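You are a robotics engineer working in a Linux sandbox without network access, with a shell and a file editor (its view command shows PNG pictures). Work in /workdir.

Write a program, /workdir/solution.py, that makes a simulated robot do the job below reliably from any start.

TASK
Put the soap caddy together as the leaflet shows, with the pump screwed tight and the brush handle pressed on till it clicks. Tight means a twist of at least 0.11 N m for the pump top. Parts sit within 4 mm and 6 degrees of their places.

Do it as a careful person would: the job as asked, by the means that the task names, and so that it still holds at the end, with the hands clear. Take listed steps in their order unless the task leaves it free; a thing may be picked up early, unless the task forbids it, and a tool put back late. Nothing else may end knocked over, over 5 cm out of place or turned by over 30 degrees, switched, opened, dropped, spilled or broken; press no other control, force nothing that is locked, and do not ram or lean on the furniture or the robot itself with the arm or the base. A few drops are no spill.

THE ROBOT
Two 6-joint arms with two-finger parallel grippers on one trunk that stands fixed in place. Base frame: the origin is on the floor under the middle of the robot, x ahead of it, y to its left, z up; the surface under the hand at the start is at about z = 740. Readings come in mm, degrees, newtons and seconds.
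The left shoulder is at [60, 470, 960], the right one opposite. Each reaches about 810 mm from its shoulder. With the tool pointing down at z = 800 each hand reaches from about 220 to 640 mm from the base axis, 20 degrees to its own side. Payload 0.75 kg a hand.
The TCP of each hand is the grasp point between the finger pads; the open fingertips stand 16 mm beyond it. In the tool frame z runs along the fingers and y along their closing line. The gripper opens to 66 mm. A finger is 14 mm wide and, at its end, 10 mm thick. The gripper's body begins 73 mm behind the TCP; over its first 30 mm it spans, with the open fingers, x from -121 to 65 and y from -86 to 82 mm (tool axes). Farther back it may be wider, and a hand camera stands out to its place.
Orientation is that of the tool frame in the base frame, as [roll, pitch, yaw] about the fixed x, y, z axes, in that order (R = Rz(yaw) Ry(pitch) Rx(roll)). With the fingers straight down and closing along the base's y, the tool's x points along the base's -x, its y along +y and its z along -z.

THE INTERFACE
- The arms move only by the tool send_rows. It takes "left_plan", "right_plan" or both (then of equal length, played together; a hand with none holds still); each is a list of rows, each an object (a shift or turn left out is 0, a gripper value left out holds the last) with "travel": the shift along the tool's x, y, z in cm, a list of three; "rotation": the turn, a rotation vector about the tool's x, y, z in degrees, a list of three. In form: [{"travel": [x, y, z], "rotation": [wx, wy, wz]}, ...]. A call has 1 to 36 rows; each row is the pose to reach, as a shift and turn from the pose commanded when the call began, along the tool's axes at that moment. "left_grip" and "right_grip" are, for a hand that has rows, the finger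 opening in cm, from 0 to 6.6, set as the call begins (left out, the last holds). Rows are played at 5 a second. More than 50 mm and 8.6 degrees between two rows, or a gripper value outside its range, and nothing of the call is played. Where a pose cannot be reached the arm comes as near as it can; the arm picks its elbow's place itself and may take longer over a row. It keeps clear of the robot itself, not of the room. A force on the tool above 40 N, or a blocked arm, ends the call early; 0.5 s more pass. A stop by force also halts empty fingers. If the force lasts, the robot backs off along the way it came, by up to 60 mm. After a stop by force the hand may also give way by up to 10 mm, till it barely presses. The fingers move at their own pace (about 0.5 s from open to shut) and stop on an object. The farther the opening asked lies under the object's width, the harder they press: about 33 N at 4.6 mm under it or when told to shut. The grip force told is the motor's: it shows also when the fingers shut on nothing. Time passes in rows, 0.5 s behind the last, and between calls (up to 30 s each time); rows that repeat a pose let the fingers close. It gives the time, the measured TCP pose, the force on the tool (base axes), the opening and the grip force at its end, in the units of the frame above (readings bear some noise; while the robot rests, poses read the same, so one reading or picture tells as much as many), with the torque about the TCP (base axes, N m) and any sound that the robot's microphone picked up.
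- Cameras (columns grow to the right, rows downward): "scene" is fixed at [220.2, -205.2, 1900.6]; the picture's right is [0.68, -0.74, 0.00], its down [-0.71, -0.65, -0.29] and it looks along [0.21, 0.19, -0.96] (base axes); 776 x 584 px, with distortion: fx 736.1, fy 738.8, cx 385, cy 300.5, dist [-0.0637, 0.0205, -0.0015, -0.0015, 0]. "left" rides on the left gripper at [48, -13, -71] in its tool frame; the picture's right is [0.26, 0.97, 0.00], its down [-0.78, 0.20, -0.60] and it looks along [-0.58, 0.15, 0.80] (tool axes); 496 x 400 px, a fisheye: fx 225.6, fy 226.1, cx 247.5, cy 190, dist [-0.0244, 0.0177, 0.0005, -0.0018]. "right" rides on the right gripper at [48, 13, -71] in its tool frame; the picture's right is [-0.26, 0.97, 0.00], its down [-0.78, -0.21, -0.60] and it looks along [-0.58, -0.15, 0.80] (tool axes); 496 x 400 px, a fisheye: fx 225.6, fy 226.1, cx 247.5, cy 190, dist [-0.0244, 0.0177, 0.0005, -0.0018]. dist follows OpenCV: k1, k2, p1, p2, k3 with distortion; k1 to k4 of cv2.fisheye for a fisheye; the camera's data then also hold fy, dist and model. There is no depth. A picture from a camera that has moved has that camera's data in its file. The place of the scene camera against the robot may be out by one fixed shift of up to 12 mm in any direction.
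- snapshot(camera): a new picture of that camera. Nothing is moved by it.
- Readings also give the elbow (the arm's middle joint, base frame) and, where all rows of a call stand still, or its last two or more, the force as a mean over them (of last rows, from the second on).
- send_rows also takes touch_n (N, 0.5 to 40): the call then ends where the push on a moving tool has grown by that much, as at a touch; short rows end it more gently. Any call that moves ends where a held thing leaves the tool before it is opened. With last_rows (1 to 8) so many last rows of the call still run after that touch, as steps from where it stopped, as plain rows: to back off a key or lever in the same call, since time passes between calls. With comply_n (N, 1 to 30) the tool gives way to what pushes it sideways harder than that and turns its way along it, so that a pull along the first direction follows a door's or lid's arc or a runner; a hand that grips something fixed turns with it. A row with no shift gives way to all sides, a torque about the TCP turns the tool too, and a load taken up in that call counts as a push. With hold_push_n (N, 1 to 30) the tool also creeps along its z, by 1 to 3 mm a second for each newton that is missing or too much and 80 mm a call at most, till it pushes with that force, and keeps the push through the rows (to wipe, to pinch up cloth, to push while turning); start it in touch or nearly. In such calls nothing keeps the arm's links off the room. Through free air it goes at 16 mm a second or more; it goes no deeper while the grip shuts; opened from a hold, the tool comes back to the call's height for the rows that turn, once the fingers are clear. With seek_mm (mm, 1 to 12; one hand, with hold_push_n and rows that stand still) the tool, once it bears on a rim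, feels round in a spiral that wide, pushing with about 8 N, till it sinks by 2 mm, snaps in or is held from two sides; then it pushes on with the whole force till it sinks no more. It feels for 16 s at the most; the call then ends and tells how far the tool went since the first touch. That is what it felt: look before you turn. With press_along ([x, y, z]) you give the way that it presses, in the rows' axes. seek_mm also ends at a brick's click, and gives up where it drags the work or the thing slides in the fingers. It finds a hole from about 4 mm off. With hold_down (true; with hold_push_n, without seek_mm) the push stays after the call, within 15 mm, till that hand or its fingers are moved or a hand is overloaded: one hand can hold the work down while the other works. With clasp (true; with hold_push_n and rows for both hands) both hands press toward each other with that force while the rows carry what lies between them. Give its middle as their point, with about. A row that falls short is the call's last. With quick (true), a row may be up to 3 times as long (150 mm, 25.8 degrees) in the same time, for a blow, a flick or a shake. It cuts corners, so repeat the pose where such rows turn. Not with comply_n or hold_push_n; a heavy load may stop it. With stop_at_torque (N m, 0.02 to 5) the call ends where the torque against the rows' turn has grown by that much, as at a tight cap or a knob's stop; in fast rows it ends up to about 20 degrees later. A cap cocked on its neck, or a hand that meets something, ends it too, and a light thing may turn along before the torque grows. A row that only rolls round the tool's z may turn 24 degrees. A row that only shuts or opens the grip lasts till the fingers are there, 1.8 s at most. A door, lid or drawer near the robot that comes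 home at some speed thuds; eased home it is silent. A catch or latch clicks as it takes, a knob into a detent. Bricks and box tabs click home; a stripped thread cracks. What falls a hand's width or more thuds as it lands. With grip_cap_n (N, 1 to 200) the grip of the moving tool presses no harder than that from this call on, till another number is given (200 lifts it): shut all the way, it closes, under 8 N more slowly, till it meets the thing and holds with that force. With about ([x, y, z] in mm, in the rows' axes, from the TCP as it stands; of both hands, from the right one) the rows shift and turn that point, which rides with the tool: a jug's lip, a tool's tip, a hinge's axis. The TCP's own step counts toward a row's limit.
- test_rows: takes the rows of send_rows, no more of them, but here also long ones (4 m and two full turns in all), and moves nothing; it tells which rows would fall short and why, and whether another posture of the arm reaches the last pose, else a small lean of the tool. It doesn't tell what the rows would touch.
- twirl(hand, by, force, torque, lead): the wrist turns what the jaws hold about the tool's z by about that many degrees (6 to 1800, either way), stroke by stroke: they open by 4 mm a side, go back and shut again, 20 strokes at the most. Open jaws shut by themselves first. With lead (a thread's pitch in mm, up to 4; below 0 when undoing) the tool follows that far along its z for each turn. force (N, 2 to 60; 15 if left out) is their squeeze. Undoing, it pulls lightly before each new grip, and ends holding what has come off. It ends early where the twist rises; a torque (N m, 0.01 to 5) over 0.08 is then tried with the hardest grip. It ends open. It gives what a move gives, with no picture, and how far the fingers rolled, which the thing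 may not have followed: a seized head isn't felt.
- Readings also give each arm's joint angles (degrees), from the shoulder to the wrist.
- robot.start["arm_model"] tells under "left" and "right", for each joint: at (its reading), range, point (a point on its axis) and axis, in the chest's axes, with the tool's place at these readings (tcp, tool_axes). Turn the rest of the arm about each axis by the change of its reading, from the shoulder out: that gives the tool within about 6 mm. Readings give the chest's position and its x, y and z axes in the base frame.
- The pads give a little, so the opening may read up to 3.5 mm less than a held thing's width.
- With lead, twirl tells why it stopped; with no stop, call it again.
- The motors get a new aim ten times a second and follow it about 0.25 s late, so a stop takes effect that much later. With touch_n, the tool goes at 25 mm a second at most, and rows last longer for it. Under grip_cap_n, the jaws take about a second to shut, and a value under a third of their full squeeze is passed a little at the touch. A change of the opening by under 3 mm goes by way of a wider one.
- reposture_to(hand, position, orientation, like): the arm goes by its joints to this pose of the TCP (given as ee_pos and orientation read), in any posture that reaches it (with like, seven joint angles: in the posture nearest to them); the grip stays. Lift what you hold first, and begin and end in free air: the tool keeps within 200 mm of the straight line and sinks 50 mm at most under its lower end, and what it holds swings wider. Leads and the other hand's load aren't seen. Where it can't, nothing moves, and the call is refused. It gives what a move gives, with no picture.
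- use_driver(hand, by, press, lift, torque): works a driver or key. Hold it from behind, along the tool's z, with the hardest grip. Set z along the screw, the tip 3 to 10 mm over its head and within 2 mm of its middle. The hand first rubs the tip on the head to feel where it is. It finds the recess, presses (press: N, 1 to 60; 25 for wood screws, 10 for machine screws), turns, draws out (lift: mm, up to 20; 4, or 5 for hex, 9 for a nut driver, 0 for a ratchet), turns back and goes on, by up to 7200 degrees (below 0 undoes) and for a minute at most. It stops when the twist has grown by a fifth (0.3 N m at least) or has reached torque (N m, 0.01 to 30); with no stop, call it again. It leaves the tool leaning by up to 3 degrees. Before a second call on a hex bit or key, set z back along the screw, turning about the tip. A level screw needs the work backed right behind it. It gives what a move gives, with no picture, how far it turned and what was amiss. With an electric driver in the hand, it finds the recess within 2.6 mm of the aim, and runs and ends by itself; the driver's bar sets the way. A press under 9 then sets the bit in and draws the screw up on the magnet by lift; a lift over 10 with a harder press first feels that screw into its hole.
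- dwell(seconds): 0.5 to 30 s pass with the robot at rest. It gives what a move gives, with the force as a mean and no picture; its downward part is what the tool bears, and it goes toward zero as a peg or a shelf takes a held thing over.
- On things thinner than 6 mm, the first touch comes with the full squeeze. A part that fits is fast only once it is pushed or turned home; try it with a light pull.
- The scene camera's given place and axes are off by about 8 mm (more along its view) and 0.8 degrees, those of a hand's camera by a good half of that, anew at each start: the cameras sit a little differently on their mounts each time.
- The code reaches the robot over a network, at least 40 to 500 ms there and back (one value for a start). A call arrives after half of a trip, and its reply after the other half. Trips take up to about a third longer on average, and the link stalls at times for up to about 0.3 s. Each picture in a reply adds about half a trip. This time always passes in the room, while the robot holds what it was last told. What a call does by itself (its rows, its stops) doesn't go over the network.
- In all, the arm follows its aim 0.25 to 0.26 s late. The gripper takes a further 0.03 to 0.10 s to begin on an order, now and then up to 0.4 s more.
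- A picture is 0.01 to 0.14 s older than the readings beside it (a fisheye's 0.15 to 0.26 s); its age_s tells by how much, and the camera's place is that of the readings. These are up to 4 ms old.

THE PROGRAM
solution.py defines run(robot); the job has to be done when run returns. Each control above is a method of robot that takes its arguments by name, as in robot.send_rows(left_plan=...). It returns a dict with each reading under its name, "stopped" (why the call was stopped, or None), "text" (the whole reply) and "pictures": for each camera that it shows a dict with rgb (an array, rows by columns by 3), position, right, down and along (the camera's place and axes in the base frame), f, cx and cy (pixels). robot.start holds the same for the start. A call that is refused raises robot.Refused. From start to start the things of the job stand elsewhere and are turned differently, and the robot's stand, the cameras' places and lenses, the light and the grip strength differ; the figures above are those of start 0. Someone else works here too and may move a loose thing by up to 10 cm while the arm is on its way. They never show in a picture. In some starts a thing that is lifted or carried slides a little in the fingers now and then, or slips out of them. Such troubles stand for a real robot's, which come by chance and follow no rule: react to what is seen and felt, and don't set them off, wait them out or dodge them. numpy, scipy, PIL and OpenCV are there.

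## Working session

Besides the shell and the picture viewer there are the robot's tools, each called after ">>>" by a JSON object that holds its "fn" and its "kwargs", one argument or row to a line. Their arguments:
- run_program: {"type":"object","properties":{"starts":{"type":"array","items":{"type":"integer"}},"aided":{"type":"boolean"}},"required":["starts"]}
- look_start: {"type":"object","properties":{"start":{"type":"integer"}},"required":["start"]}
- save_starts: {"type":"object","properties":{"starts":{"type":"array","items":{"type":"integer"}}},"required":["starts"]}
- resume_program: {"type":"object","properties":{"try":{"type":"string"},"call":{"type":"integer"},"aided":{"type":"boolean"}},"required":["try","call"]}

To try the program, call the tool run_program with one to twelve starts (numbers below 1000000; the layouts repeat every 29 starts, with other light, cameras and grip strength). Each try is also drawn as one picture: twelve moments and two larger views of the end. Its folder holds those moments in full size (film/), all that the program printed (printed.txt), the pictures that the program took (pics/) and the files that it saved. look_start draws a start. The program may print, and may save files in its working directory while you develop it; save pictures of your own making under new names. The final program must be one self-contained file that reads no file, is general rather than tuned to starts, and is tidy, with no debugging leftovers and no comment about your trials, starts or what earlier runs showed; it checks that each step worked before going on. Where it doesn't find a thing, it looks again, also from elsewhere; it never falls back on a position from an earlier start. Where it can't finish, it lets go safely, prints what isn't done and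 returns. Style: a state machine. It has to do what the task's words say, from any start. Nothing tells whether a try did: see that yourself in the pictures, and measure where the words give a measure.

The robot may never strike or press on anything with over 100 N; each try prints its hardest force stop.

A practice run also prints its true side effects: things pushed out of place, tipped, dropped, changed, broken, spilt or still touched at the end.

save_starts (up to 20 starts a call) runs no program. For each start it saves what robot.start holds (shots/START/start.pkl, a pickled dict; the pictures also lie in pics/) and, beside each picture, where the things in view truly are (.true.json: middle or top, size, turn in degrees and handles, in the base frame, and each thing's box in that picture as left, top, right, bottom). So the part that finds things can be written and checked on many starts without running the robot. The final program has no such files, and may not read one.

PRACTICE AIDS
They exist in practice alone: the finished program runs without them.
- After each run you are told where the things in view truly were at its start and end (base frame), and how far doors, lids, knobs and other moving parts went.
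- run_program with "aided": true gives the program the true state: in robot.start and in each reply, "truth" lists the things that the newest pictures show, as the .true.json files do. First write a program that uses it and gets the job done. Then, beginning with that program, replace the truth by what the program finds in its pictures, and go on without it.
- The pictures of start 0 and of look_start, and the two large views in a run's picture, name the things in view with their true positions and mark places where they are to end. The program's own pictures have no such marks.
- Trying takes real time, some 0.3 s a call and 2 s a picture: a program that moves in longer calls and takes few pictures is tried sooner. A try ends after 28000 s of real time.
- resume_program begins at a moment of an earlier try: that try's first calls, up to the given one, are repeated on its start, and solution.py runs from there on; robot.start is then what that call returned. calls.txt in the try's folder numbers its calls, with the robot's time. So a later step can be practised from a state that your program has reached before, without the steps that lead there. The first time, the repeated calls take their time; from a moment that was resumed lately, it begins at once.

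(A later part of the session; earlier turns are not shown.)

>>> {"fn": "run_program", "kwargs": {
  "starts": [203,208,195,196,206,209,210,211,212,213],
  "aided": true
}}

```text
start 203: the program ran to its end; ended at 1243 s after 518 calls; force stops 0; side effects: none; picture: runs/046_start203/film.png
truly, at the start (base frame, mm): drip dish middle [365.0, 6.0, 758.0], turned -100.0 degrees; bamboo grid middle [488.0, 7.0, 744.0], turned -88.0 degrees; caddy frame middle [549.0, 246.0, 770.0], turned -95.0 degrees; bamboo partition middle [611.0, -156.0, 785.0], turned -106.0 degrees; bamboo partition middle [599.0, -200.0, 785.0], turned -106.0 degrees; soap bottle middle [339.0, -223.0, 795.0], turned 162.0 degrees; brush head middle [456.0, -175.0, 761.0], turned -98.0 degrees; cloth rail middle [406.0, 262.0, 747.0], turned -100.0 degrees; pump top middle [624.0, 100.0, 759.0], turned -119.0 degrees; brush handle middle [609.0, -85.0, 767.0], turned 125.0 degrees; teal mailer left inner wall middle [363.0, -406.0, 741.0], turned to 0.0 degrees (shut 90.0, open 0.0); parts stand middle [598.0, -204.0, 781.0], turned -106.0 degrees; teal mailer left wall top middle [363.0, -440.0, 741.0], turned to 0.0 degrees (shut 90.0, open 0.0)
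truly, at the end (base frame, mm): drip dish middle [366.0, 5.0, 758.0], turned -100.0 degrees; bamboo grid middle [352.0, 7.0, 754.0], turned -101.0 degrees; caddy frame middle [352.0, 9.0, 788.0], turned -100.0 degrees; bamboo partition middle [344.0, -31.0, 795.0], turned 80.0 degrees; bamboo partition middle [359.0, 49.0, 795.0], turned -101.0 degrees; soap bottle middle [363.0, 78.0, 813.0], turned 126.0 degrees; brush head middle [341.0, -63.0, 779.0], turned -48.0 degrees; cloth rail middle [403.0, -1.0, 822.0], turned -100.0 degrees; pump top middle [353.0, 80.0, 847.0], turned -101.0 degrees; brush handle middle [341.0, -63.0, 818.0], turned 173.0 degrees; check valve middle [350.0, 465.0, 754.0], turned -90.0 degrees; check valve middle [350.0, 417.0, 754.0], turned -90.0 degrees; compression nut middle [360.0, 535.0, 751.0], turned -90.0 degrees; teal mailer left front ear middle [274.0, -484.0, 741.0], turned to -0.0 degrees (shut 90.0, open 0.0); teal mailer left outer wall middle [363.0, -475.0, 741.0], turned to -0.0 degrees (shut 90.0, open 0.0); teal mailer left wall top middle [363.0, -440.0, 741.0], turned to 0.0 degrees (shut 90.0, open 0.0)
truly, parts that move: teal mailer left inner wall turns from 90 (shut) to 0 (open) degrees: 0 at the start, 0 to 0 on the way, 0 at the end; teal mailer left wall top turns from 90 (shut) to 0 (open) degrees: 0 at the start, 0 to 0 on the way, 0 at the end; teal mailer left front ear turns from 90 (shut) to 0 (open) degrees: -0 at the start, -0 to -0 on the way, -0 at the end; teal mailer left outer wall turns from 90 (shut) to 0 (open) degrees: -0 at the start, -0 to -0 on the way, -0 at the end; teal mailer front wall turns from 90 (shut) to 0 (open) degrees: 0 at the start, 0 to 0 on the way, 0 at the end; teal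 mailer left back ear turns from 90 (shut) to 0 (open) degrees: 0 at the start, 0 to 0 on the way, 0 at the end
In insert: the frame catches
In insert: the frame catches
The head has moved.
The soap caddy is together.
calls 518 real 2799 {'send_rows': 1658, 'snapshot': 299, 'dwell': 6} 01:56:27 MB 352 cpu 423

start 208: the program ran to its end; ended at 1336 s after 501 calls; force stops 0; side effects: none; picture: runs/046_start208/film.png
truly, at the start (base frame, mm): drip dish middle [387.0, 31.0, 758.0], turned -96.0 degrees; bamboo grid middle [561.0, 19.0, 744.0], turned -104.0 degrees; caddy frame middle [581.0, 266.0, 770.0], turned -127.0 degrees; bamboo partition middle [611.0, -153.0, 785.0], turned -85.0 degrees; bamboo partition middle [615.0, -198.0, 785.0], turned -85.0 degrees; soap bottle middle [358.0, -164.0, 795.0], turned 84.0 degrees; brush head middle [343.0, -257.0, 761.0], turned 91.0 degrees; cloth rail middle [399.0, 277.0, 747.0], turned -95.0 degrees; pump top middle [716.0, -287.0, 756.0], turned 170.0 degrees; brush handle middle [485.0, -219.0, 767.0], turned 34.0 degrees; teal mailer left inner wall middle [363.0, -406.0, 741.0], turned to 0.0 degrees (shut 90.0, open 0.0); teal mailer left back ear middle [452.0, -484.0, 741.0], turned to 0.0 degrees (shut 90.0, open 0.0); teal mailer left wall top middle [363.0, -440.0, 741.0], turned to 0.0 degrees (shut 90.0, open 0.0); parts stand middle [615.0, -203.0, 781.0], turned -85.0 degrees; teal mailer left lid wing middle [543.0, -494.0, 741.0], turned to 0.0 degrees (shut 90.0, open 0.0); teal mailer left outer wall middle [363.0, -475.0, 741.0], turned to -0.0 degrees (shut 90.0, open 0.0)
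truly, at the end (base frame, mm): drip dish middle [387.0, 31.0, 758.0], turned -96.0 degrees; bamboo grid middle [373.0, 32.0, 754.0], turned -96.0 degrees; caddy frame middle [374.0, 33.0, 788.0], turned 84.0 degrees; bamboo partition middle [378.0, 73.0, 795.0], turned -96.0 degrees; bamboo partition middle [369.0, -8.0, 795.0], turned -96.0 degrees; soap bottle middle [383.0, 103.0, 813.0], turned 149.0 degrees; brush head middle [367.0, -38.0, 779.0], turned 145.0 degrees; cloth rail middle [424.0, 26.0, 822.0], turned -96.0 degrees; pump top middle [372.0, 104.0, 847.0], turned -96.0 degrees; brush handle middle [368.0, -38.0, 818.0], turned 90.0 degrees; check valve middle [350.0, 465.0, 754.0], turned -90.0 degrees; check valve middle [350.0, 417.0, 754.0], turned -90.0 degrees; teal mailer left front ear middle [274.0, -484.0, 741.0], turned to -0.0 degrees (shut 90.0, open 0.0); compression nut middle [360.0, 535.0, 751.0], turned -90.0 degrees; teal mailer left outer wall middle [363.0, -475.0, 741.0], turned to -0.0 degrees (shut 90.0, open 0.0); teal mailer left wall top middle [363.0, -440.0, 741.0], turned to 0.0 degrees (shut 90.0, open 0.0)
truly, parts that move: teal mailer left inner wall turns from 90 (shut) to 0 (open) degrees: 0 at the start, 0 to 0 on the way, 0 at the end; teal mailer left back ear turns from 90 (shut) to 0 (open) degrees: 0 at the start, 0 to 0 on the way, 0 at the end; teal mailer left wall top turns from 90 (shut) to 0 (open) degrees: 0 at the start, 0 to 0 on the way, 0 at the end; teal mailer left lid wing turns from 90 (shut) to 0 (open) degrees: 0 at the start, 0 to 0 on the way, 0 at the end; teal mailer left outer wall turns from 90 (shut) to 0 (open) degrees: -0 at the start, -0 to -0 on the way, -0 at the end; teal mailer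 left front ear turns from 90 (shut) to 0 (open) degrees: -0 at the start, -0 to -0 on the way, -0 at the end; teal mailer front wall turns from 90 (shut) to 0 (open) degrees: 0 at the start, 0 to 0 on the way, 0 at the end
In insert: the frame catches
The soap caddy is together.
calls 501 real 2863 {'send_rows': 1654, 'snapshot': 362, 'dwell': 4} 01:56:58 MB 353 cpu 418

start 195: the program ran to its end; ended at 1221 s after 485 calls; force stops 0; side effects: none; picture: runs/046_start195/film.png
truly, at the start (base frame, mm): drip dish middle [422.0, -81.0, 758.0], turned -90.0 degrees; bamboo grid middle [614.0, -12.0, 744.0], turned -161.0 degrees; caddy frame middle [679.0, 212.0, 770.0], turned -139.0 degrees; bamboo partition middle [674.0, -170.0, 785.0], turned -100.0 degrees; bamboo partition middle [666.0, -214.0, 785.0], turned -100.0 degrees; soap bottle middle [576.0, -285.0, 795.0], turned -106.0 degrees; brush head middle [376.0, -319.0, 761.0], turned -167.0 degrees; cloth rail middle [459.0, 165.0, 747.0], turned -84.0 degrees; pump top middle [471.0, -250.0, 756.0], turned 86.0 degrees; brush handle middle [622.0, -362.0, 767.0], turned -158.0 degrees; check valve middle [400.0, 317.0, 754.0], turned -90.0 degrees; teal mailer left inner wall middle [413.0, -506.0, 741.0], turned to 0.0 degrees (shut 90.0, open 0.0); teal mailer left wall top middle [413.0, -540.0, 741.0], turned to 0.0 degrees (shut 90.0, open 0.0); check valve middle [400.0, 365.0, 754.0], turned -90.0 degrees
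truly, at the end (base frame, mm): drip dish middle [422.0, -81.0, 758.0], turned -90.0 degrees; bamboo grid middle [408.0, -81.0, 754.0], turned -90.0 degrees; caddy frame middle [408.0, -81.0, 788.0], turned 91.0 degrees; bamboo partition middle [408.0, -121.0, 795.0], turned -89.0 degrees; bamboo partition middle [407.0, -40.0, 795.0], turned -89.0 degrees; soap bottle middle [405.0, -11.0, 813.0], turned 161.0 degrees; brush head middle [410.0, -150.0, 779.0], turned -105.0 degrees; cloth rail middle [459.0, -81.0, 822.0], turned 90.0 degrees; pump top middle [395.0, -11.0, 847.0], turned -90.0 degrees; brush handle middle [410.0, -150.0, 818.0], turned -97.0 degrees; compression nut middle [410.0, 435.0, 751.0], turned -90.0 degrees; teal mailer left front ear middle [324.0, -584.0, 741.0], turned to -0.0 degrees (shut 90.0, open 0.0); teal mailer left inner wall middle [413.0, -506.0, 741.0], turned to 0.0 degrees (shut 90.0, open 0.0); check valve middle [400.0, 365.0, 754.0], turned -90.0 degrees; teal mailer left wall top middle [413.0, -540.0, 741.0], turned to 0.0 degrees (shut 90.0, open 0.0); teal mailer left outer wall middle [413.0, -575.0, 741.0], turned to -0.0 degrees (shut 90.0, open 0.0)
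truly, parts that move: teal mailer left inner wall turns from 90 (shut) to 0 (open) degrees: 0 at the start, 0 to 0 on the way, 0 at the end; teal mailer left wall top turns from 90 (shut) to 0 (open) degrees: 0 at the start, 0 to 0 on the way, 0 at the end; teal mailer left front ear turns from 90 (shut) to 0 (open) degrees: -0 at the start, -0 to -0 on the way, -0 at the end; teal mailer left outer wall turns from 90 (shut) to 0 (open) degrees: -0 at the start, -0 to -0 on the way, -0 at the end; teal mailer front wall turns from 90 (shut) to 0 (open) degrees: 0 at the start, 0 to 0 on the way, 0 at the end; teal mailer left back ear turns from 90 (shut) to 0 (open) degrees: 0 at the start, 0 to 0 on the way, 0 at the end; teal mailer left lid wing turns from 90 (shut) to 0 (open) degrees: 0 at the start, 0 to 0 on the way, 0 at the end
The handle has moved.
The soap caddy is together.
calls 485 real 2671 {'send_rows': 1559, 'snapshot': 309} 01:52:53 MB 345 cpu 388

start 196: the program ran to its end; ended at 1268 s after 510 calls; force stops 0; side effects: none; picture: runs/046_start196/film.png
truly, at the start (base frame, mm): drip dish middle [309.0, -14.0, 758.0], turned -91.0 degrees; bamboo grid middle [490.0, 23.0, 744.0], turned -173.0 degrees; caddy frame middle [551.0, 211.0, 770.0], turned 86.0 degrees; bamboo partition middle [546.0, -160.0, 785.0], turned -68.0 degrees; bamboo partition middle [563.0, -202.0, 785.0], turned -68.0 degrees; soap bottle middle [341.0, -186.0, 795.0], turned -98.0 degrees; brush head middle [334.0, -298.0, 761.0], turned 45.0 degrees; cloth rail middle [373.0, 234.0, 747.0], turned -62.0 degrees; pump top middle [429.0, -32.0, 756.0], turned 46.0 degrees; brush handle middle [473.0, -186.0, 767.0], turned 100.0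 degrees; parts stand middle [565.0, -207.0, 781.0], turned -68.0 degrees; teal mailer left inner wall middle [313.0, -456.0, 741.0], turned to 0.0 degrees (shut 90.0, open 0.0); teal mailer left wall top middle [313.0, -490.0, 741.0], turned to 0.0 degrees (shut 90.0, open 0.0); teal mailer left outer wall middle [313.0, -525.0, 741.0], turned to -0.0 degrees (shut 90.0, open 0.0); teal mailer left back ear middle [402.0, -534.0, 741.0], turned to 0.0 degrees (shut 90.0, open 0.0); check valve middle [300.0, 367.0, 754.0], turned -90.0 degrees
truly, at the end (base frame, mm): drip dish middle [309.0, -14.0, 758.0], turned -91.0 degrees; bamboo grid middle [295.0, -13.0, 754.0], turned 89.0 degrees; caddy frame middle [295.0, -13.0, 788.0], turned 89.0 degrees; bamboo partition middle [294.0, -53.0, 795.0], turned -91.0 degrees; bamboo partition middle [296.0, 28.0, 795.0], turned -91.0 degrees; soap bottle middle [298.0, 58.0, 813.0], turned 55.0 degrees; brush head middle [293.0, -82.0, 779.0], turned 103.0 degrees; cloth rail middle [346.0, -14.0, 822.0], turned 89.0 degrees; pump top middle [287.0, 58.0, 847.0], turned -91.0 degrees; brush handle middle [293.0, -82.0, 818.0], turned 128.0 degrees; compression nut middle [310.0, 485.0, 751.0], turned -90.0 degrees; check valve middle [300.0, 415.0, 754.0], turned -90.0 degrees; teal mailer left inner wall middle [313.0, -456.0, 741.0], turned to 0.0 degrees (shut 90.0, open 0.0); teal mailer left wall top middle [313.0, -490.0, 741.0], turned to 0.0 degrees (shut 90.0, open 0.0); hose nozzle middle [405.0, 460.0, 762.0], turned -90.0 degrees; teal mailer left outer wall middle [313.0, -525.0, 741.0], turned to -0.0 degrees (shut 90.0, open 0.0)
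truly, parts that move: teal mailer left inner wall turns from 90 (shut) to 0 (open) degrees: 0 at the start, 0 to 0 on the way, 0 at the end; teal mailer left wall top turns from 90 (shut) to 0 (open) degrees: 0 at the start, 0 to 0 on the way, 0 at the end; teal mailer left outer wall turns from 90 (shut) to 0 (open) degrees: -0 at the start, -0 to -0 on the way, -0 at the end; teal mailer left back ear turns from 90 (shut) to 0 (open) degrees: 0 at the start, 0 to 0 on the way, 0 at the end; teal mailer left front ear turns from 90 (shut) to 0 (open) degrees: -0 at the start, -0 to -0 on the way, -0 at the end
In insert: the frame catches
The soap caddy is together.
calls 510 real 2912 {'send_rows': 1688, 'snapshot': 299, 'dwell': 3} 01:56:53 MB 349 cpu 469

start 206: the program ran to its end; ended at 1247 s after 470 calls; force stops 0; side effects: none; picture: runs/046_start206/film.png
truly, at the start (base frame, mm): drip dish middle [407.0, 53.0, 758.0], turned -92.0 degrees; bamboo grid middle [547.0, 68.0, 744.0], turned -94.0 degrees; caddy frame middle [547.0, 291.0, 770.0], turned 97.0 degrees; bamboo partition middle [628.0, -82.0, 785.0], turned -95.0 degrees; bamboo partition middle [624.0, -127.0, 785.0], turned -95.0 degrees; soap bottle middle [477.0, -118.0, 795.0], turned -9.0 degrees; brush head middle [391.0, -158.0, 761.0], turned -164.0 degrees; cloth rail middle [374.0, 305.0, 747.0], turned -85.0 degrees; pump top middle [662.0, -218.0, 756.0], turned 45.0 degrees; brush handle middle [514.0, -218.0, 767.0], turned -120.0 degrees; teal mailer left inner wall middle [363.0, -356.0, 741.0], turned to 0.0 degrees (shut 90.0, open 0.0); teal mailer left wall top middle [363.0, -390.0, 741.0], turned to 0.0 degrees (shut 90.0, open 0.0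); teal mailer left outer wall middle [363.0, -425.0, 741.0], turned to -0.0 degrees (shut 90.0, open 0.0); teal mailer left front ear middle [274.0, -434.0, 741.0], turned to -0.0 degrees (shut 90.0, open 0.0); teal mailer left back ear middle [452.0, -434.0, 741.0], turned to 0.0 degrees (shut 90.0, open 0.0); parts stand middle [624.0, -132.0, 781.0], turned -95.0 degrees
truly, at the end (base frame, mm): drip dish middle [407.0, 53.0, 758.0], turned -92.0 degrees; bamboo grid middle [393.0, 53.0, 754.0], turned -92.0 degrees; caddy frame middle [393.0, 54.0, 788.0], turned 88.0 degrees; bamboo partition middle [392.0, 13.0, 795.0], turned -92.0 degrees; bamboo partition middle [394.0, 95.0, 795.0], turned -92.0 degrees; soap bottle middle [397.0, 123.0, 813.0], turned 150.0 degrees; brush head middle [390.0, -17.0, 779.0], turned -121.0 degrees; cloth rail middle [444.0, 52.0, 822.0], turned -92.0 degrees; pump top middle [386.0, 123.0, 847.0], turned -91.0 degrees; brush handle middle [390.0, -17.0, 818.0], turned -91.0 degrees; check valve middle [350.0, 467.0, 754.0], turned -90.0 degrees; check valve middle [350.0, 515.0, 754.0], turned -90.0 degrees; teal mailer left front ear middle [274.0, -434.0, 741.0], turned to -0.0 degrees (shut 90.0, open 0.0); teal mailer left outer wall middle [363.0, -425.0, 741.0], turned to -0.0 degrees (shut 90.0, open 0.0); teal mailer front wall middle [273.0, -550.0, 741.0], turned to 0.0 degrees (shut 90.0, open 0.0); compression nut middle [360.0, 585.0, 751.0], turned -90.0 degrees
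truly, parts that move: teal mailer left inner wall turns from 90 (shut) to 0 (open) degrees: 0 at the start, 0 to 0 on the way, 0 at the end; teal mailer left wall top turns from 90 (shut) to 0 (open) degrees: 0 at the start, 0 to 0 on the way, 0 at the end; teal mailer left outer wall turns from 90 (shut) to 0 (open) degrees: -0 at the start, -0 to -0 on the way, -0 at the end; teal mailer left front ear turns from 90 (shut) to 0 (open) degrees: -0 at the start, -0 to -0 on the way, -0 at the end; teal mailer left back ear turns from 90 (shut) to 0 (open) degrees: 0 at the start, 0 to 0 on the way, 0 at the end; teal mailer front wall turns from 90 (shut) to 0 (open) degrees: 0 at the start, 0 to 0 on the way, 0 at the end; teal mailer left lid wing turns from 90 (shut) to 0 (open) degrees: 0 at the start, 0 to 0 on the way, 0 at the end; teal mailer back wall turns from 90 (shut) to 0 (open) degrees: -0 at the start, -0 to -0 on the way, -0 at the end
The stand has moved.
The soap caddy is together.
calls 470 real 2718 {'send_rows': 1541, 'snapshot': 327} 01:54:31 MB 346 cpu 413

start 209: the program ran to its end; ended at 1277 s after 505 calls; force stops 0; side effects: none; picture: runs/046_start209/film.png
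truly, at the start (base frame, mm): drip dish middle [412.0, 93.0, 758.0], turned -90.0 degrees; bamboo grid middle [605.0, 95.0, 744.0], turned 30.0 degrees; caddy frame middle [623.0, 305.0, 770.0], turned -77.0 degrees; bamboo partition middle [566.0, -76.0, 785.0], turned -125.0 degrees; bamboo partition middle [541.0, -113.0, 785.0], turned -125.0 degrees; soap bottle middle [400.0, -112.0, 795.0], turned -79.0 degrees; brush head middle [370.0, -204.0, 761.0], turned -166.0 degrees; cloth rail middle [438.0, 329.0, 747.0], turned -94.0 degrees; pump top middle [534.0, 90.0, 763.0], turned -80.0 degrees; brush handle middle [739.0, -182.0, 767.0], turned 34.0 degrees; teal mailer right front ear middle [324.0, -666.0, 741.0], turned to -0.0 degrees (shut 90.0, open 0.0); teal mailer right outer wall middle [413.0, -675.0, 741.0], turned to -0.0 degrees (shut 90.0, open 0.0); teal mailer right wall top middle [413.0, -710.0, 741.0], turned to 0.0 degrees (shut 90.0, open 0.0); teal mailer right inner wall middle [413.0, -744.0, 741.0], turned to 0.0 degrees (shut 90.0, open 0.0); teal mailer front wall middle [323.0, -550.0, 741.0], turned to 0.0 degrees (shut 90.0, open 0.0); teal mailer middle [413.0, -550.0, 741.0], turned -90.0 degrees
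truly, at the end (base frame, mm): drip dish middle [412.0, 93.0, 758.0], turned -90.0 degrees; bamboo grid middle [398.0, 93.0, 754.0], turned 90.0 degrees; caddy frame middle [397.0, 94.0, 788.0], turned -90.0 degrees; bamboo partition middle [397.0, 135.0, 795.0], turned -90.0 degrees; bamboo partition middle [397.0, 53.0, 795.0], turned -89.0 degrees; soap bottle middle [396.0, 165.0, 813.0], turned 41.0 degrees; brush head middle [398.0, 24.0, 779.0], turned 56.0 degrees; cloth rail middle [449.0, 94.0, 822.0], turned -90.0 degrees; pump top middle [386.0, 165.0, 847.0], turned -89.0 degrees; brush handle middle [398.0, 24.0, 818.0], turned 124.0 degrees; teal mailer front wall middle [323.0, -550.0, 741.0], turned to 0.0 degrees (shut 90.0, open 0.0); check valve middle [400.0, 467.0, 754.0], turned -90.0 degrees; check valve middle [400.0, 515.0, 754.0], turned -90.0 degrees; teal mailer left front ear middle [324.0, -434.0, 741.0], turned to -0.0 degrees (shut 90.0, open 0.0); teal mailer right front ear middle [324.0, -666.0, 741.0], turned to -0.0 degrees (shut 90.0, open 0.0); teal mailer middle [413.0, -550.0, 741.0], turned -90.0 degrees
truly, parts that move: teal mailer right front ear turns from 90 (shut) to 0 (open) degrees: -0 at the start, -0 to -0 on the way, -0 at the end; teal mailer right outer wall turns from 90 (shut) to 0 (open) degrees: -0 at the start, -0 to -0 on the way, -0 at the end; teal mailer right wall top turns from 90 (shut) to 0 (open) degrees: 0 at the start, 0 to 0 on the way, 0 at the end; teal mailer right inner wall turns from 90 (shut) to 0 (open) degrees: 0 at the start, 0 to 0 on the way, 0 at the end; teal mailer front wall turns from 90 (shut) to 0 (open) degrees: 0 at the start, 0 to 0 on the way, 0 at the end; teal mailer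 left front ear turns from 90 (shut) to 0 (open) degrees: -0 at the start, -0 to -0 on the way, -0 at the end; teal mailer left outer wall turns from 90 (shut) to 0 (open) degrees: -0 at the start, -0 to -0 on the way, -0 at the end; teal mailer left inner wall turns from 90 (shut) to 0 (open) degrees: 0 at the start, 0 to 0 on the way, 0 at the end
The soap caddy is together.
calls 505 real 2793 {'send_rows': 1600, 'snapshot': 328} 01:54:55 MB 356 cpu 439

start 210: the program ran to its end; ended at 1208 s after 469 calls; force stops 0; side effects: none; picture: runs/046_start210/film.png
truly, at the start (base frame, mm): drip dish middle [392.0, 69.0, 758.0], turned -91.0 degrees; bamboo grid middle [506.0, 60.0, 744.0], turned -88.0 degrees; caddy frame middle [607.0, 241.0, 770.0], turned -82.0 degrees; bamboo partition middle [623.0, -56.0, 785.0], turned -89.0 degrees; bamboo partition middle [624.0, -101.0, 785.0], turned -89.0 degrees; soap bottle middle [323.0, -117.0, 795.0], turned -88.0 degrees; brush head middle [420.0, -116.0, 761.0], turned 30.0 degrees; cloth rail middle [370.0, 328.0, 747.0], turned -92.0 degrees; pump top middle [430.0, -213.0, 756.0], turned -119.0 degrees; brush handle middle [579.0, 39.0, 767.0], turned -21.0 degrees; teal mailer left inner wall middle [363.0, -356.0, 741.0], turned to 0.0 degrees (shut 90.0, open 0.0); parts stand middle [624.0, -106.0, 781.0], turned -89.0 degrees; teal mailer left wall top middle [363.0, -390.0, 741.0], turned to 0.0 degrees (shut 90.0, open 0.0); teal mailer left outer wall middle [363.0, -425.0, 741.0], turned to -0.0 degrees (shut 90.0, open 0.0); check valve middle [350.0, 467.0, 754.0], turned -90.0 degrees; teal mailer left front ear middle [274.0, -434.0, 741.0], turned to -0.0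 degrees (shut 90.0, open 0.0)
truly, at the end (base frame, mm): drip dish middle [392.0, 69.0, 758.0], turned -91.0 degrees; bamboo grid middle [378.0, 70.0, 754.0], turned 89.0 degrees; caddy frame middle [379.0, 70.0, 788.0], turned -91.0 degrees; bamboo partition middle [378.0, 29.0, 795.0], turned -91.0 degrees; bamboo partition middle [380.0, 111.0, 795.0], turned -91.0 degrees; soap bottle middle [379.0, 140.0, 813.0], turned 80.0 degrees; brush head middle [377.0, 1.0, 779.0], turned 73.0 degrees; cloth rail middle [429.0, 69.0, 822.0], turned -91.0 degrees; pump top middle [369.0, 140.0, 847.0], turned -90.0 degrees; brush handle middle [377.0, 1.0, 818.0], turned -52.0 degrees; check valve middle [350.0, 467.0, 754.0], turned -90.0 degrees; check valve middle [350.0, 515.0, 754.0], turned -90.0 degrees; teal mailer left front ear middle [274.0, -434.0, 741.0], turned to -0.0 degrees (shut 90.0, open 0.0); teal mailer left outer wall middle [363.0, -425.0, 741.0], turned to -0.0 degrees (shut 90.0, open 0.0); teal mailer front wall middle [273.0, -550.0, 741.0], turned to 0.0 degrees (shut 90.0, open 0.0); teal mailer left wall top middle [363.0, -390.0, 741.0], turned to 0.0 degrees (shut 90.0, open 0.0)
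truly, parts that move: teal mailer left inner wall turns from 90 (shut) to 0 (open) degrees: 0 at the start, 0 to 0 on the way, 0 at the end; teal mailer left wall top turns from 90 (shut) to 0 (open) degrees: 0 at the start, 0 to 0 on the way, 0 at the end; teal mailer left outer wall turns from 90 (shut) to 0 (open) degrees: -0 at the start, -0 to -0 on the way, -0 at the end; teal mailer left front ear turns from 90 (shut) to 0 (open) degrees: -0 at the start, -0 to -0 on the way, -0 at the end; teal mailer front wall turns from 90 (shut) to 0 (open) degrees: 0 at the start, 0 to 0 on the way, 0 at the end; teal mailer left back ear turns from 90 (shut) to 0 (open) degrees: 0 at the start, 0 to 0 on the way, 0 at the end; teal mailer left lid wing turns from 90 (shut) to 0 (open) degrees: 0 at the start, 0 to 0 on the way, 0 at the end
The soap caddy is together.
calls 469 real 2602 {'send_rows': 1513, 'snapshot': 310} 01:51:43 MB 344 cpu 377

start 211: the program ran to its end; ended at 1172 s after 461 calls; force stops 0; side effects: none; picture: runs/046_start211/film.png
truly, at the start (base frame, mm): drip dish middle [321.0, 153.0, 758.0], turned -88.0 degrees; bamboo grid middle [500.0, 186.0, 744.0], turned -19.0 degrees; caddy frame middle [553.0, 380.0, 770.0], turned 68.0 degrees; bamboo partition middle [572.0, -37.0, 785.0], turned -98.0 degrees; bamboo partition middle [566.0, -82.0, 785.0], turned -98.0 degrees; soap bottle middle [460.0, 72.0, 795.0], turned -165.0 degrees; brush head middle [385.0, -110.0, 761.0], turned -102.0 degrees; cloth rail middle [374.0, 393.0, 747.0], turned -99.0 degrees; pump top middle [410.0, 10.0, 756.0], turned -38.0 degrees; brush handle middle [289.0, -18.0, 767.0], turned -117.0 degrees; check valve middle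 [300.0, 517.0, 754.0], turned -90.0 degrees; hose nozzle middle [405.0, 540.0, 762.0], turned -90.0 degrees; teal mailer left inner wall middle [313.0, -306.0, 741.0], turned to 0.0 degrees (shut 90.0, open 0.0); check valve middle [300.0, 565.0, 754.0], turned -90.0 degrees; teal mailer left wall top middle [313.0, -340.0, 741.0], turned to 0.0 degrees (shut 90.0, open 0.0); parts stand middle [565.0, -87.0, 781.0], turned -98.0 degrees
truly, at the end (base frame, mm): drip dish middle [321.0, 153.0, 758.0], turned -89.0 degrees; bamboo grid middle [307.0, 153.0, 754.0], turned -89.0 degrees; caddy frame middle [308.0, 152.0, 788.0], turned -89.0 degrees; bamboo partition middle [309.0, 111.0, 795.0], turned -89.0 degrees; bamboo partition middle [307.0, 193.0, 795.0], turned -89.0 degrees; soap bottle middle [307.0, 223.0, 813.0], turned -3.0 degrees; brush head middle [309.0, 82.0, 779.0], turned 123.0 degrees; cloth rail middle [359.0, 154.0, 822.0], turned 92.0 degrees; pump top middle [296.0, 223.0, 847.0], turned -89.0 degrees; brush handle middle [309.0, 82.0, 818.0], turned -147.0 degrees; teal mailer middle [313.0, -500.0, 741.0], turned -90.0 degrees; teal mailer front wall middle [223.0, -500.0, 741.0], turned to 0.0 degrees (shut 90.0, open 0.0); hose nozzle middle [405.0, 540.0, 762.0], turned -90.0 degrees; teal mailer left outer wall middle [313.0, -375.0, 741.0], turned to -0.0 degrees (shut 90.0, open 0.0); teal mailer back wall middle [404.0, -500.0, 741.0], turned to -0.0 degrees (shut 90.0, open 0.0); teal mailer left front ear middle [224.0, -384.0, 741.0], turned to -0.0 degrees (shut 90.0, open 0.0)
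truly, parts that move: teal mailer left inner wall turns from 90 (shut) to 0 (open) degrees: 0 at the start, 0 to 0 on the way, 0 at the end; teal mailer left wall top turns from 90 (shut) to 0 (open) degrees: 0 at the start, 0 to 0 on the way, 0 at the end; teal mailer front wall turns from 90 (shut) to 0 (open) degrees: 0 at the start, 0 to 0 on the way, 0 at the end; teal mailer left outer wall turns from 90 (shut) to 0 (open) degrees: -0 at the start, -0 to -0 on the way, -0 at the end; teal mailer back wall turns from 90 (shut) to 0 (open) degrees: -0 at the start, -0 to -0 on the way, -0 at the end; teal mailer left front ear turns from 90 (shut) to 0 (open) degrees: -0 at the start, -0 to -0 on the way, -0 at the end; teal mailer left back ear turns from 90 (shut) to 0 (open) degrees: 0 at the start, 0 to 0 on the way, 0 at the end
In insert: the partition 1 catches
The soap caddy is together.
calls 461 real 2608 {'send_rows': 1518, 'snapshot': 304, 'dwell': 3} 01:53:17 MB 348 cpu 397

start 212: the program ran to its end; ended at 1160 s after 448 calls; force stops 0; side effects: none; picture: runs/046_start212/film.png
truly, at the start (base frame, mm): drip dish middle [311.0, 68.0, 758.0], turned -88.0 degrees; bamboo grid middle [437.0, 82.0, 744.0], turned -84.0 degrees; caddy frame middle [529.0, 303.0, 770.0], turned -84.0 degrees; bamboo partition middle [565.0, -52.0, 785.0], turned -83.0 degrees; bamboo partition middle [571.0, -97.0, 785.0], turned -83.0 degrees; soap bottle middle [477.0, -131.0, 795.0], turned -91.0 degrees; brush head middle [440.0, -208.0, 761.0], turned -175.0 degrees; cloth rail middle [343.0, 307.0, 747.0], turned -88.0 degrees; pump top middle [386.0, -126.0, 756.0], turned 60.0 degrees; brush handle middle [566.0, 132.0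, 767.0], turned 128.0 degrees; teal mailer left inner wall middle [313.0, -356.0, 741.0], turned to 0.0 degrees (shut 90.0, open 0.0); parts stand middle [572.0, -102.0, 781.0], turned -83.0 degrees; teal mailer left wall top middle [313.0, -390.0, 741.0], turned to 0.0 degrees (shut 90.0, open 0.0); teal mailer left outer wall middle [313.0, -425.0, 741.0], turned to -0.0 degrees (shut 90.0, open 0.0); teal mailer left back ear middle [402.0, -434.0, 741.0], turned to 0.0 degrees (shut 90.0, open 0.0); teal mailer left front ear middle [224.0, -434.0, 741.0], turned to -0.0 degrees (shut 90.0, open 0.0)
truly, at the end (base frame, mm): drip dish middle [311.0, 68.0, 758.0], turned -88.0 degrees; bamboo grid middle [297.0, 68.0, 754.0], turned -88.0 degrees; caddy frame middle [298.0, 68.0, 788.0], turned -88.0 degrees; bamboo partition middle [300.0, 28.0, 795.0], turned -88.0 degrees; bamboo partition middle [297.0, 109.0, 795.0], turned -88.0 degrees; soap bottle middle [296.0, 138.0, 813.0], turned 126.0 degrees; brush head middle [301.0, -4.0, 779.0], turned -115.0 degrees; cloth rail middle [348.0, 69.0, 822.0], turned 92.0 degrees; pump top middle [285.0, 137.0, 847.0], turned -87.0 degrees; brush handle middle [301.0, -4.0, 818.0], turned 70.0 degrees; check valve middle [300.0, 467.0, 754.0], turned -90.0 degrees; check valve middle [300.0, 515.0, 754.0], turned -90.0 degrees; teal mailer left outer wall middle [313.0, -425.0, 741.0], turned to -0.0 degrees (shut 90.0, open 0.0); hose nozzle middle [405.0, 490.0, 762.0], turned -90.0 degrees; teal mailer middle [313.0, -550.0, 741.0], turned -90.0 degrees; teal mailer left wall top middle [313.0, -390.0, 741.0], turned to 0.0 degrees (shut 90.0, open 0.0)
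truly, parts that move: teal mailer left inner wall turns from 90 (shut) to 0 (open) degrees: 0 at the start, 0 to 0 on the way, 0 at the end; teal mailer left wall top turns from 90 (shut) to 0 (open) degrees: 0 at the start, 0 to 0 on the way, 0 at the end; teal mailer left outer wall turns from 90 (shut) to 0 (open) degrees: -0 at the start, -0 to -0 on the way, -0 at the end; teal mailer left back ear turns from 90 (shut) to 0 (open) degrees: 0 at the start, 0 to 0 on the way, 0 at the end; teal mailer left front ear turns from 90 (shut) to 0 (open) degrees: -0 at the start, -0 to -0 on the way, -0 at the end; teal mailer front wall turns from 90 (shut) to 0 (open) degrees: 0 at the start, 0 to 0 on the way, 0 at the end
The soap caddy is together.
calls 448 real 2505 {'send_rows': 1451, 'snapshot': 317} 01:51:00 MB 341 cpu 349

start 213: the program ran to its end; ended at 1255 s after 527 calls; force stops 0; side effects: none; picture: runs/046_start213/film.png
truly, at the start (base frame, mm): drip dish middle [357.0, -39.0, 758.0], turned -89.0 degrees; bamboo grid middle [566.0, -36.0, 744.0], turned 168.0 degrees; caddy frame middle [568.0, 203.0, 770.0], turned -56.0 degrees; bamboo partition middle [619.0, -195.0, 785.0], turned -85.0 degrees; bamboo partition middle [622.0, -240.0, 785.0], turned -85.0 degrees; soap bottle middle [405.0, -237.0, 795.0], turned -86.0 degrees; brush head middle [507.0, -251.0, 761.0], turned 94.0 degrees; cloth rail middle [378.0, 182.0, 747.0], turned -95.0 degrees; pump top middle [546.0, 38.0, 752.0], turned -52.0 degrees; brush handle middle [491.0, -130.0, 767.0], turned -125.0 degrees; teal mailer left inner wall middle [363.0, -456.0, 741.0], turned to 0.0 degrees (shut 90.0, open 0.0); check valve middle [350.0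, 367.0, 754.0], turned -90.0 degrees; parts stand middle [623.0, -245.0, 781.0], turned -85.0 degrees; teal mailer left wall top middle [363.0, -490.0, 741.0], turned to 0.0 degrees (shut 90.0, open 0.0); hose nozzle middle [455.0, 390.0, 762.0], turned -90.0 degrees; check valve middle [350.0, 415.0, 754.0], turned -90.0 degrees
truly, at the end (base frame, mm): drip dish middle [357.0, -39.0, 758.0], turned -89.0 degrees; bamboo grid middle [343.0, -39.0, 754.0], turned 90.0 degrees; caddy frame middle [343.0, -39.0, 788.0], turned -89.0 degrees; bamboo partition middle [343.0, -80.0, 795.0], turned 91.0 degrees; bamboo partition middle [342.0, 2.0, 795.0], turned -89.0 degrees; soap bottle middle [340.0, 30.0, 813.0], turned -55.0 degrees; brush head middle [344.0, -111.0, 779.0], turned 150.0 degrees; cloth rail middle [394.0, -38.0, 822.0], turned -89.0 degrees; pump top middle [330.0, 30.0, 847.0], turned -89.0 degrees; brush handle middle [344.0, -111.0, 818.0], turned -94.0 degrees; compression nut middle [360.0, 485.0, 751.0], turned -90.0 degrees; check valve middle [350.0, 415.0, 754.0], turned -90.0 degrees; teal mailer left front ear middle [274.0, -534.0, 741.0], turned to -0.0 degrees (shut 90.0, open 0.0); teal mailer left inner wall middle [363.0, -456.0, 741.0], turned to 0.0 degrees (shut 90.0, open 0.0); teal mailer left wall top middle [363.0, -490.0, 741.0], turned to 0.0 degrees (shut 90.0, open 0.0); check valve middle [350.0, 367.0, 754.0], turned -90.0 degrees
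truly, parts that move: teal mailer left inner wall turns from 90 (shut) to 0 (open) degrees: 0 at the start, 0 to 0 on the way, 0 at the end; teal mailer left wall top turns from 90 (shut) to 0 (open) degrees: 0 at the start, 0 to 0 on the way, 0 at the end; teal mailer left front ear turns from 90 (shut) to 0 (open) degrees: -0 at the start, -0 to -0 on the way, -0 at the end; teal mailer left outer wall turns from 90 (shut) to 0 (open) degrees: -0 at the start, -0 to -0 on the way, -0 at the end; teal mailer left back ear turns from 90 (shut) to 0 (open) degrees: 0 at the start, 0 to 0 on the way, 0 at the end; teal mailer front wall turns from 90 (shut) to 0 (open) degrees: 0 at the start, 0 to 0 on the way, 0 at the end
In insert: the pump has slid in the fingers
The soap caddy is together.
calls 527 real 2734 {'send_rows': 1602, 'snapshot': 314, 'dwell': 10} 01:54:45 MB 350 cpu 392
```

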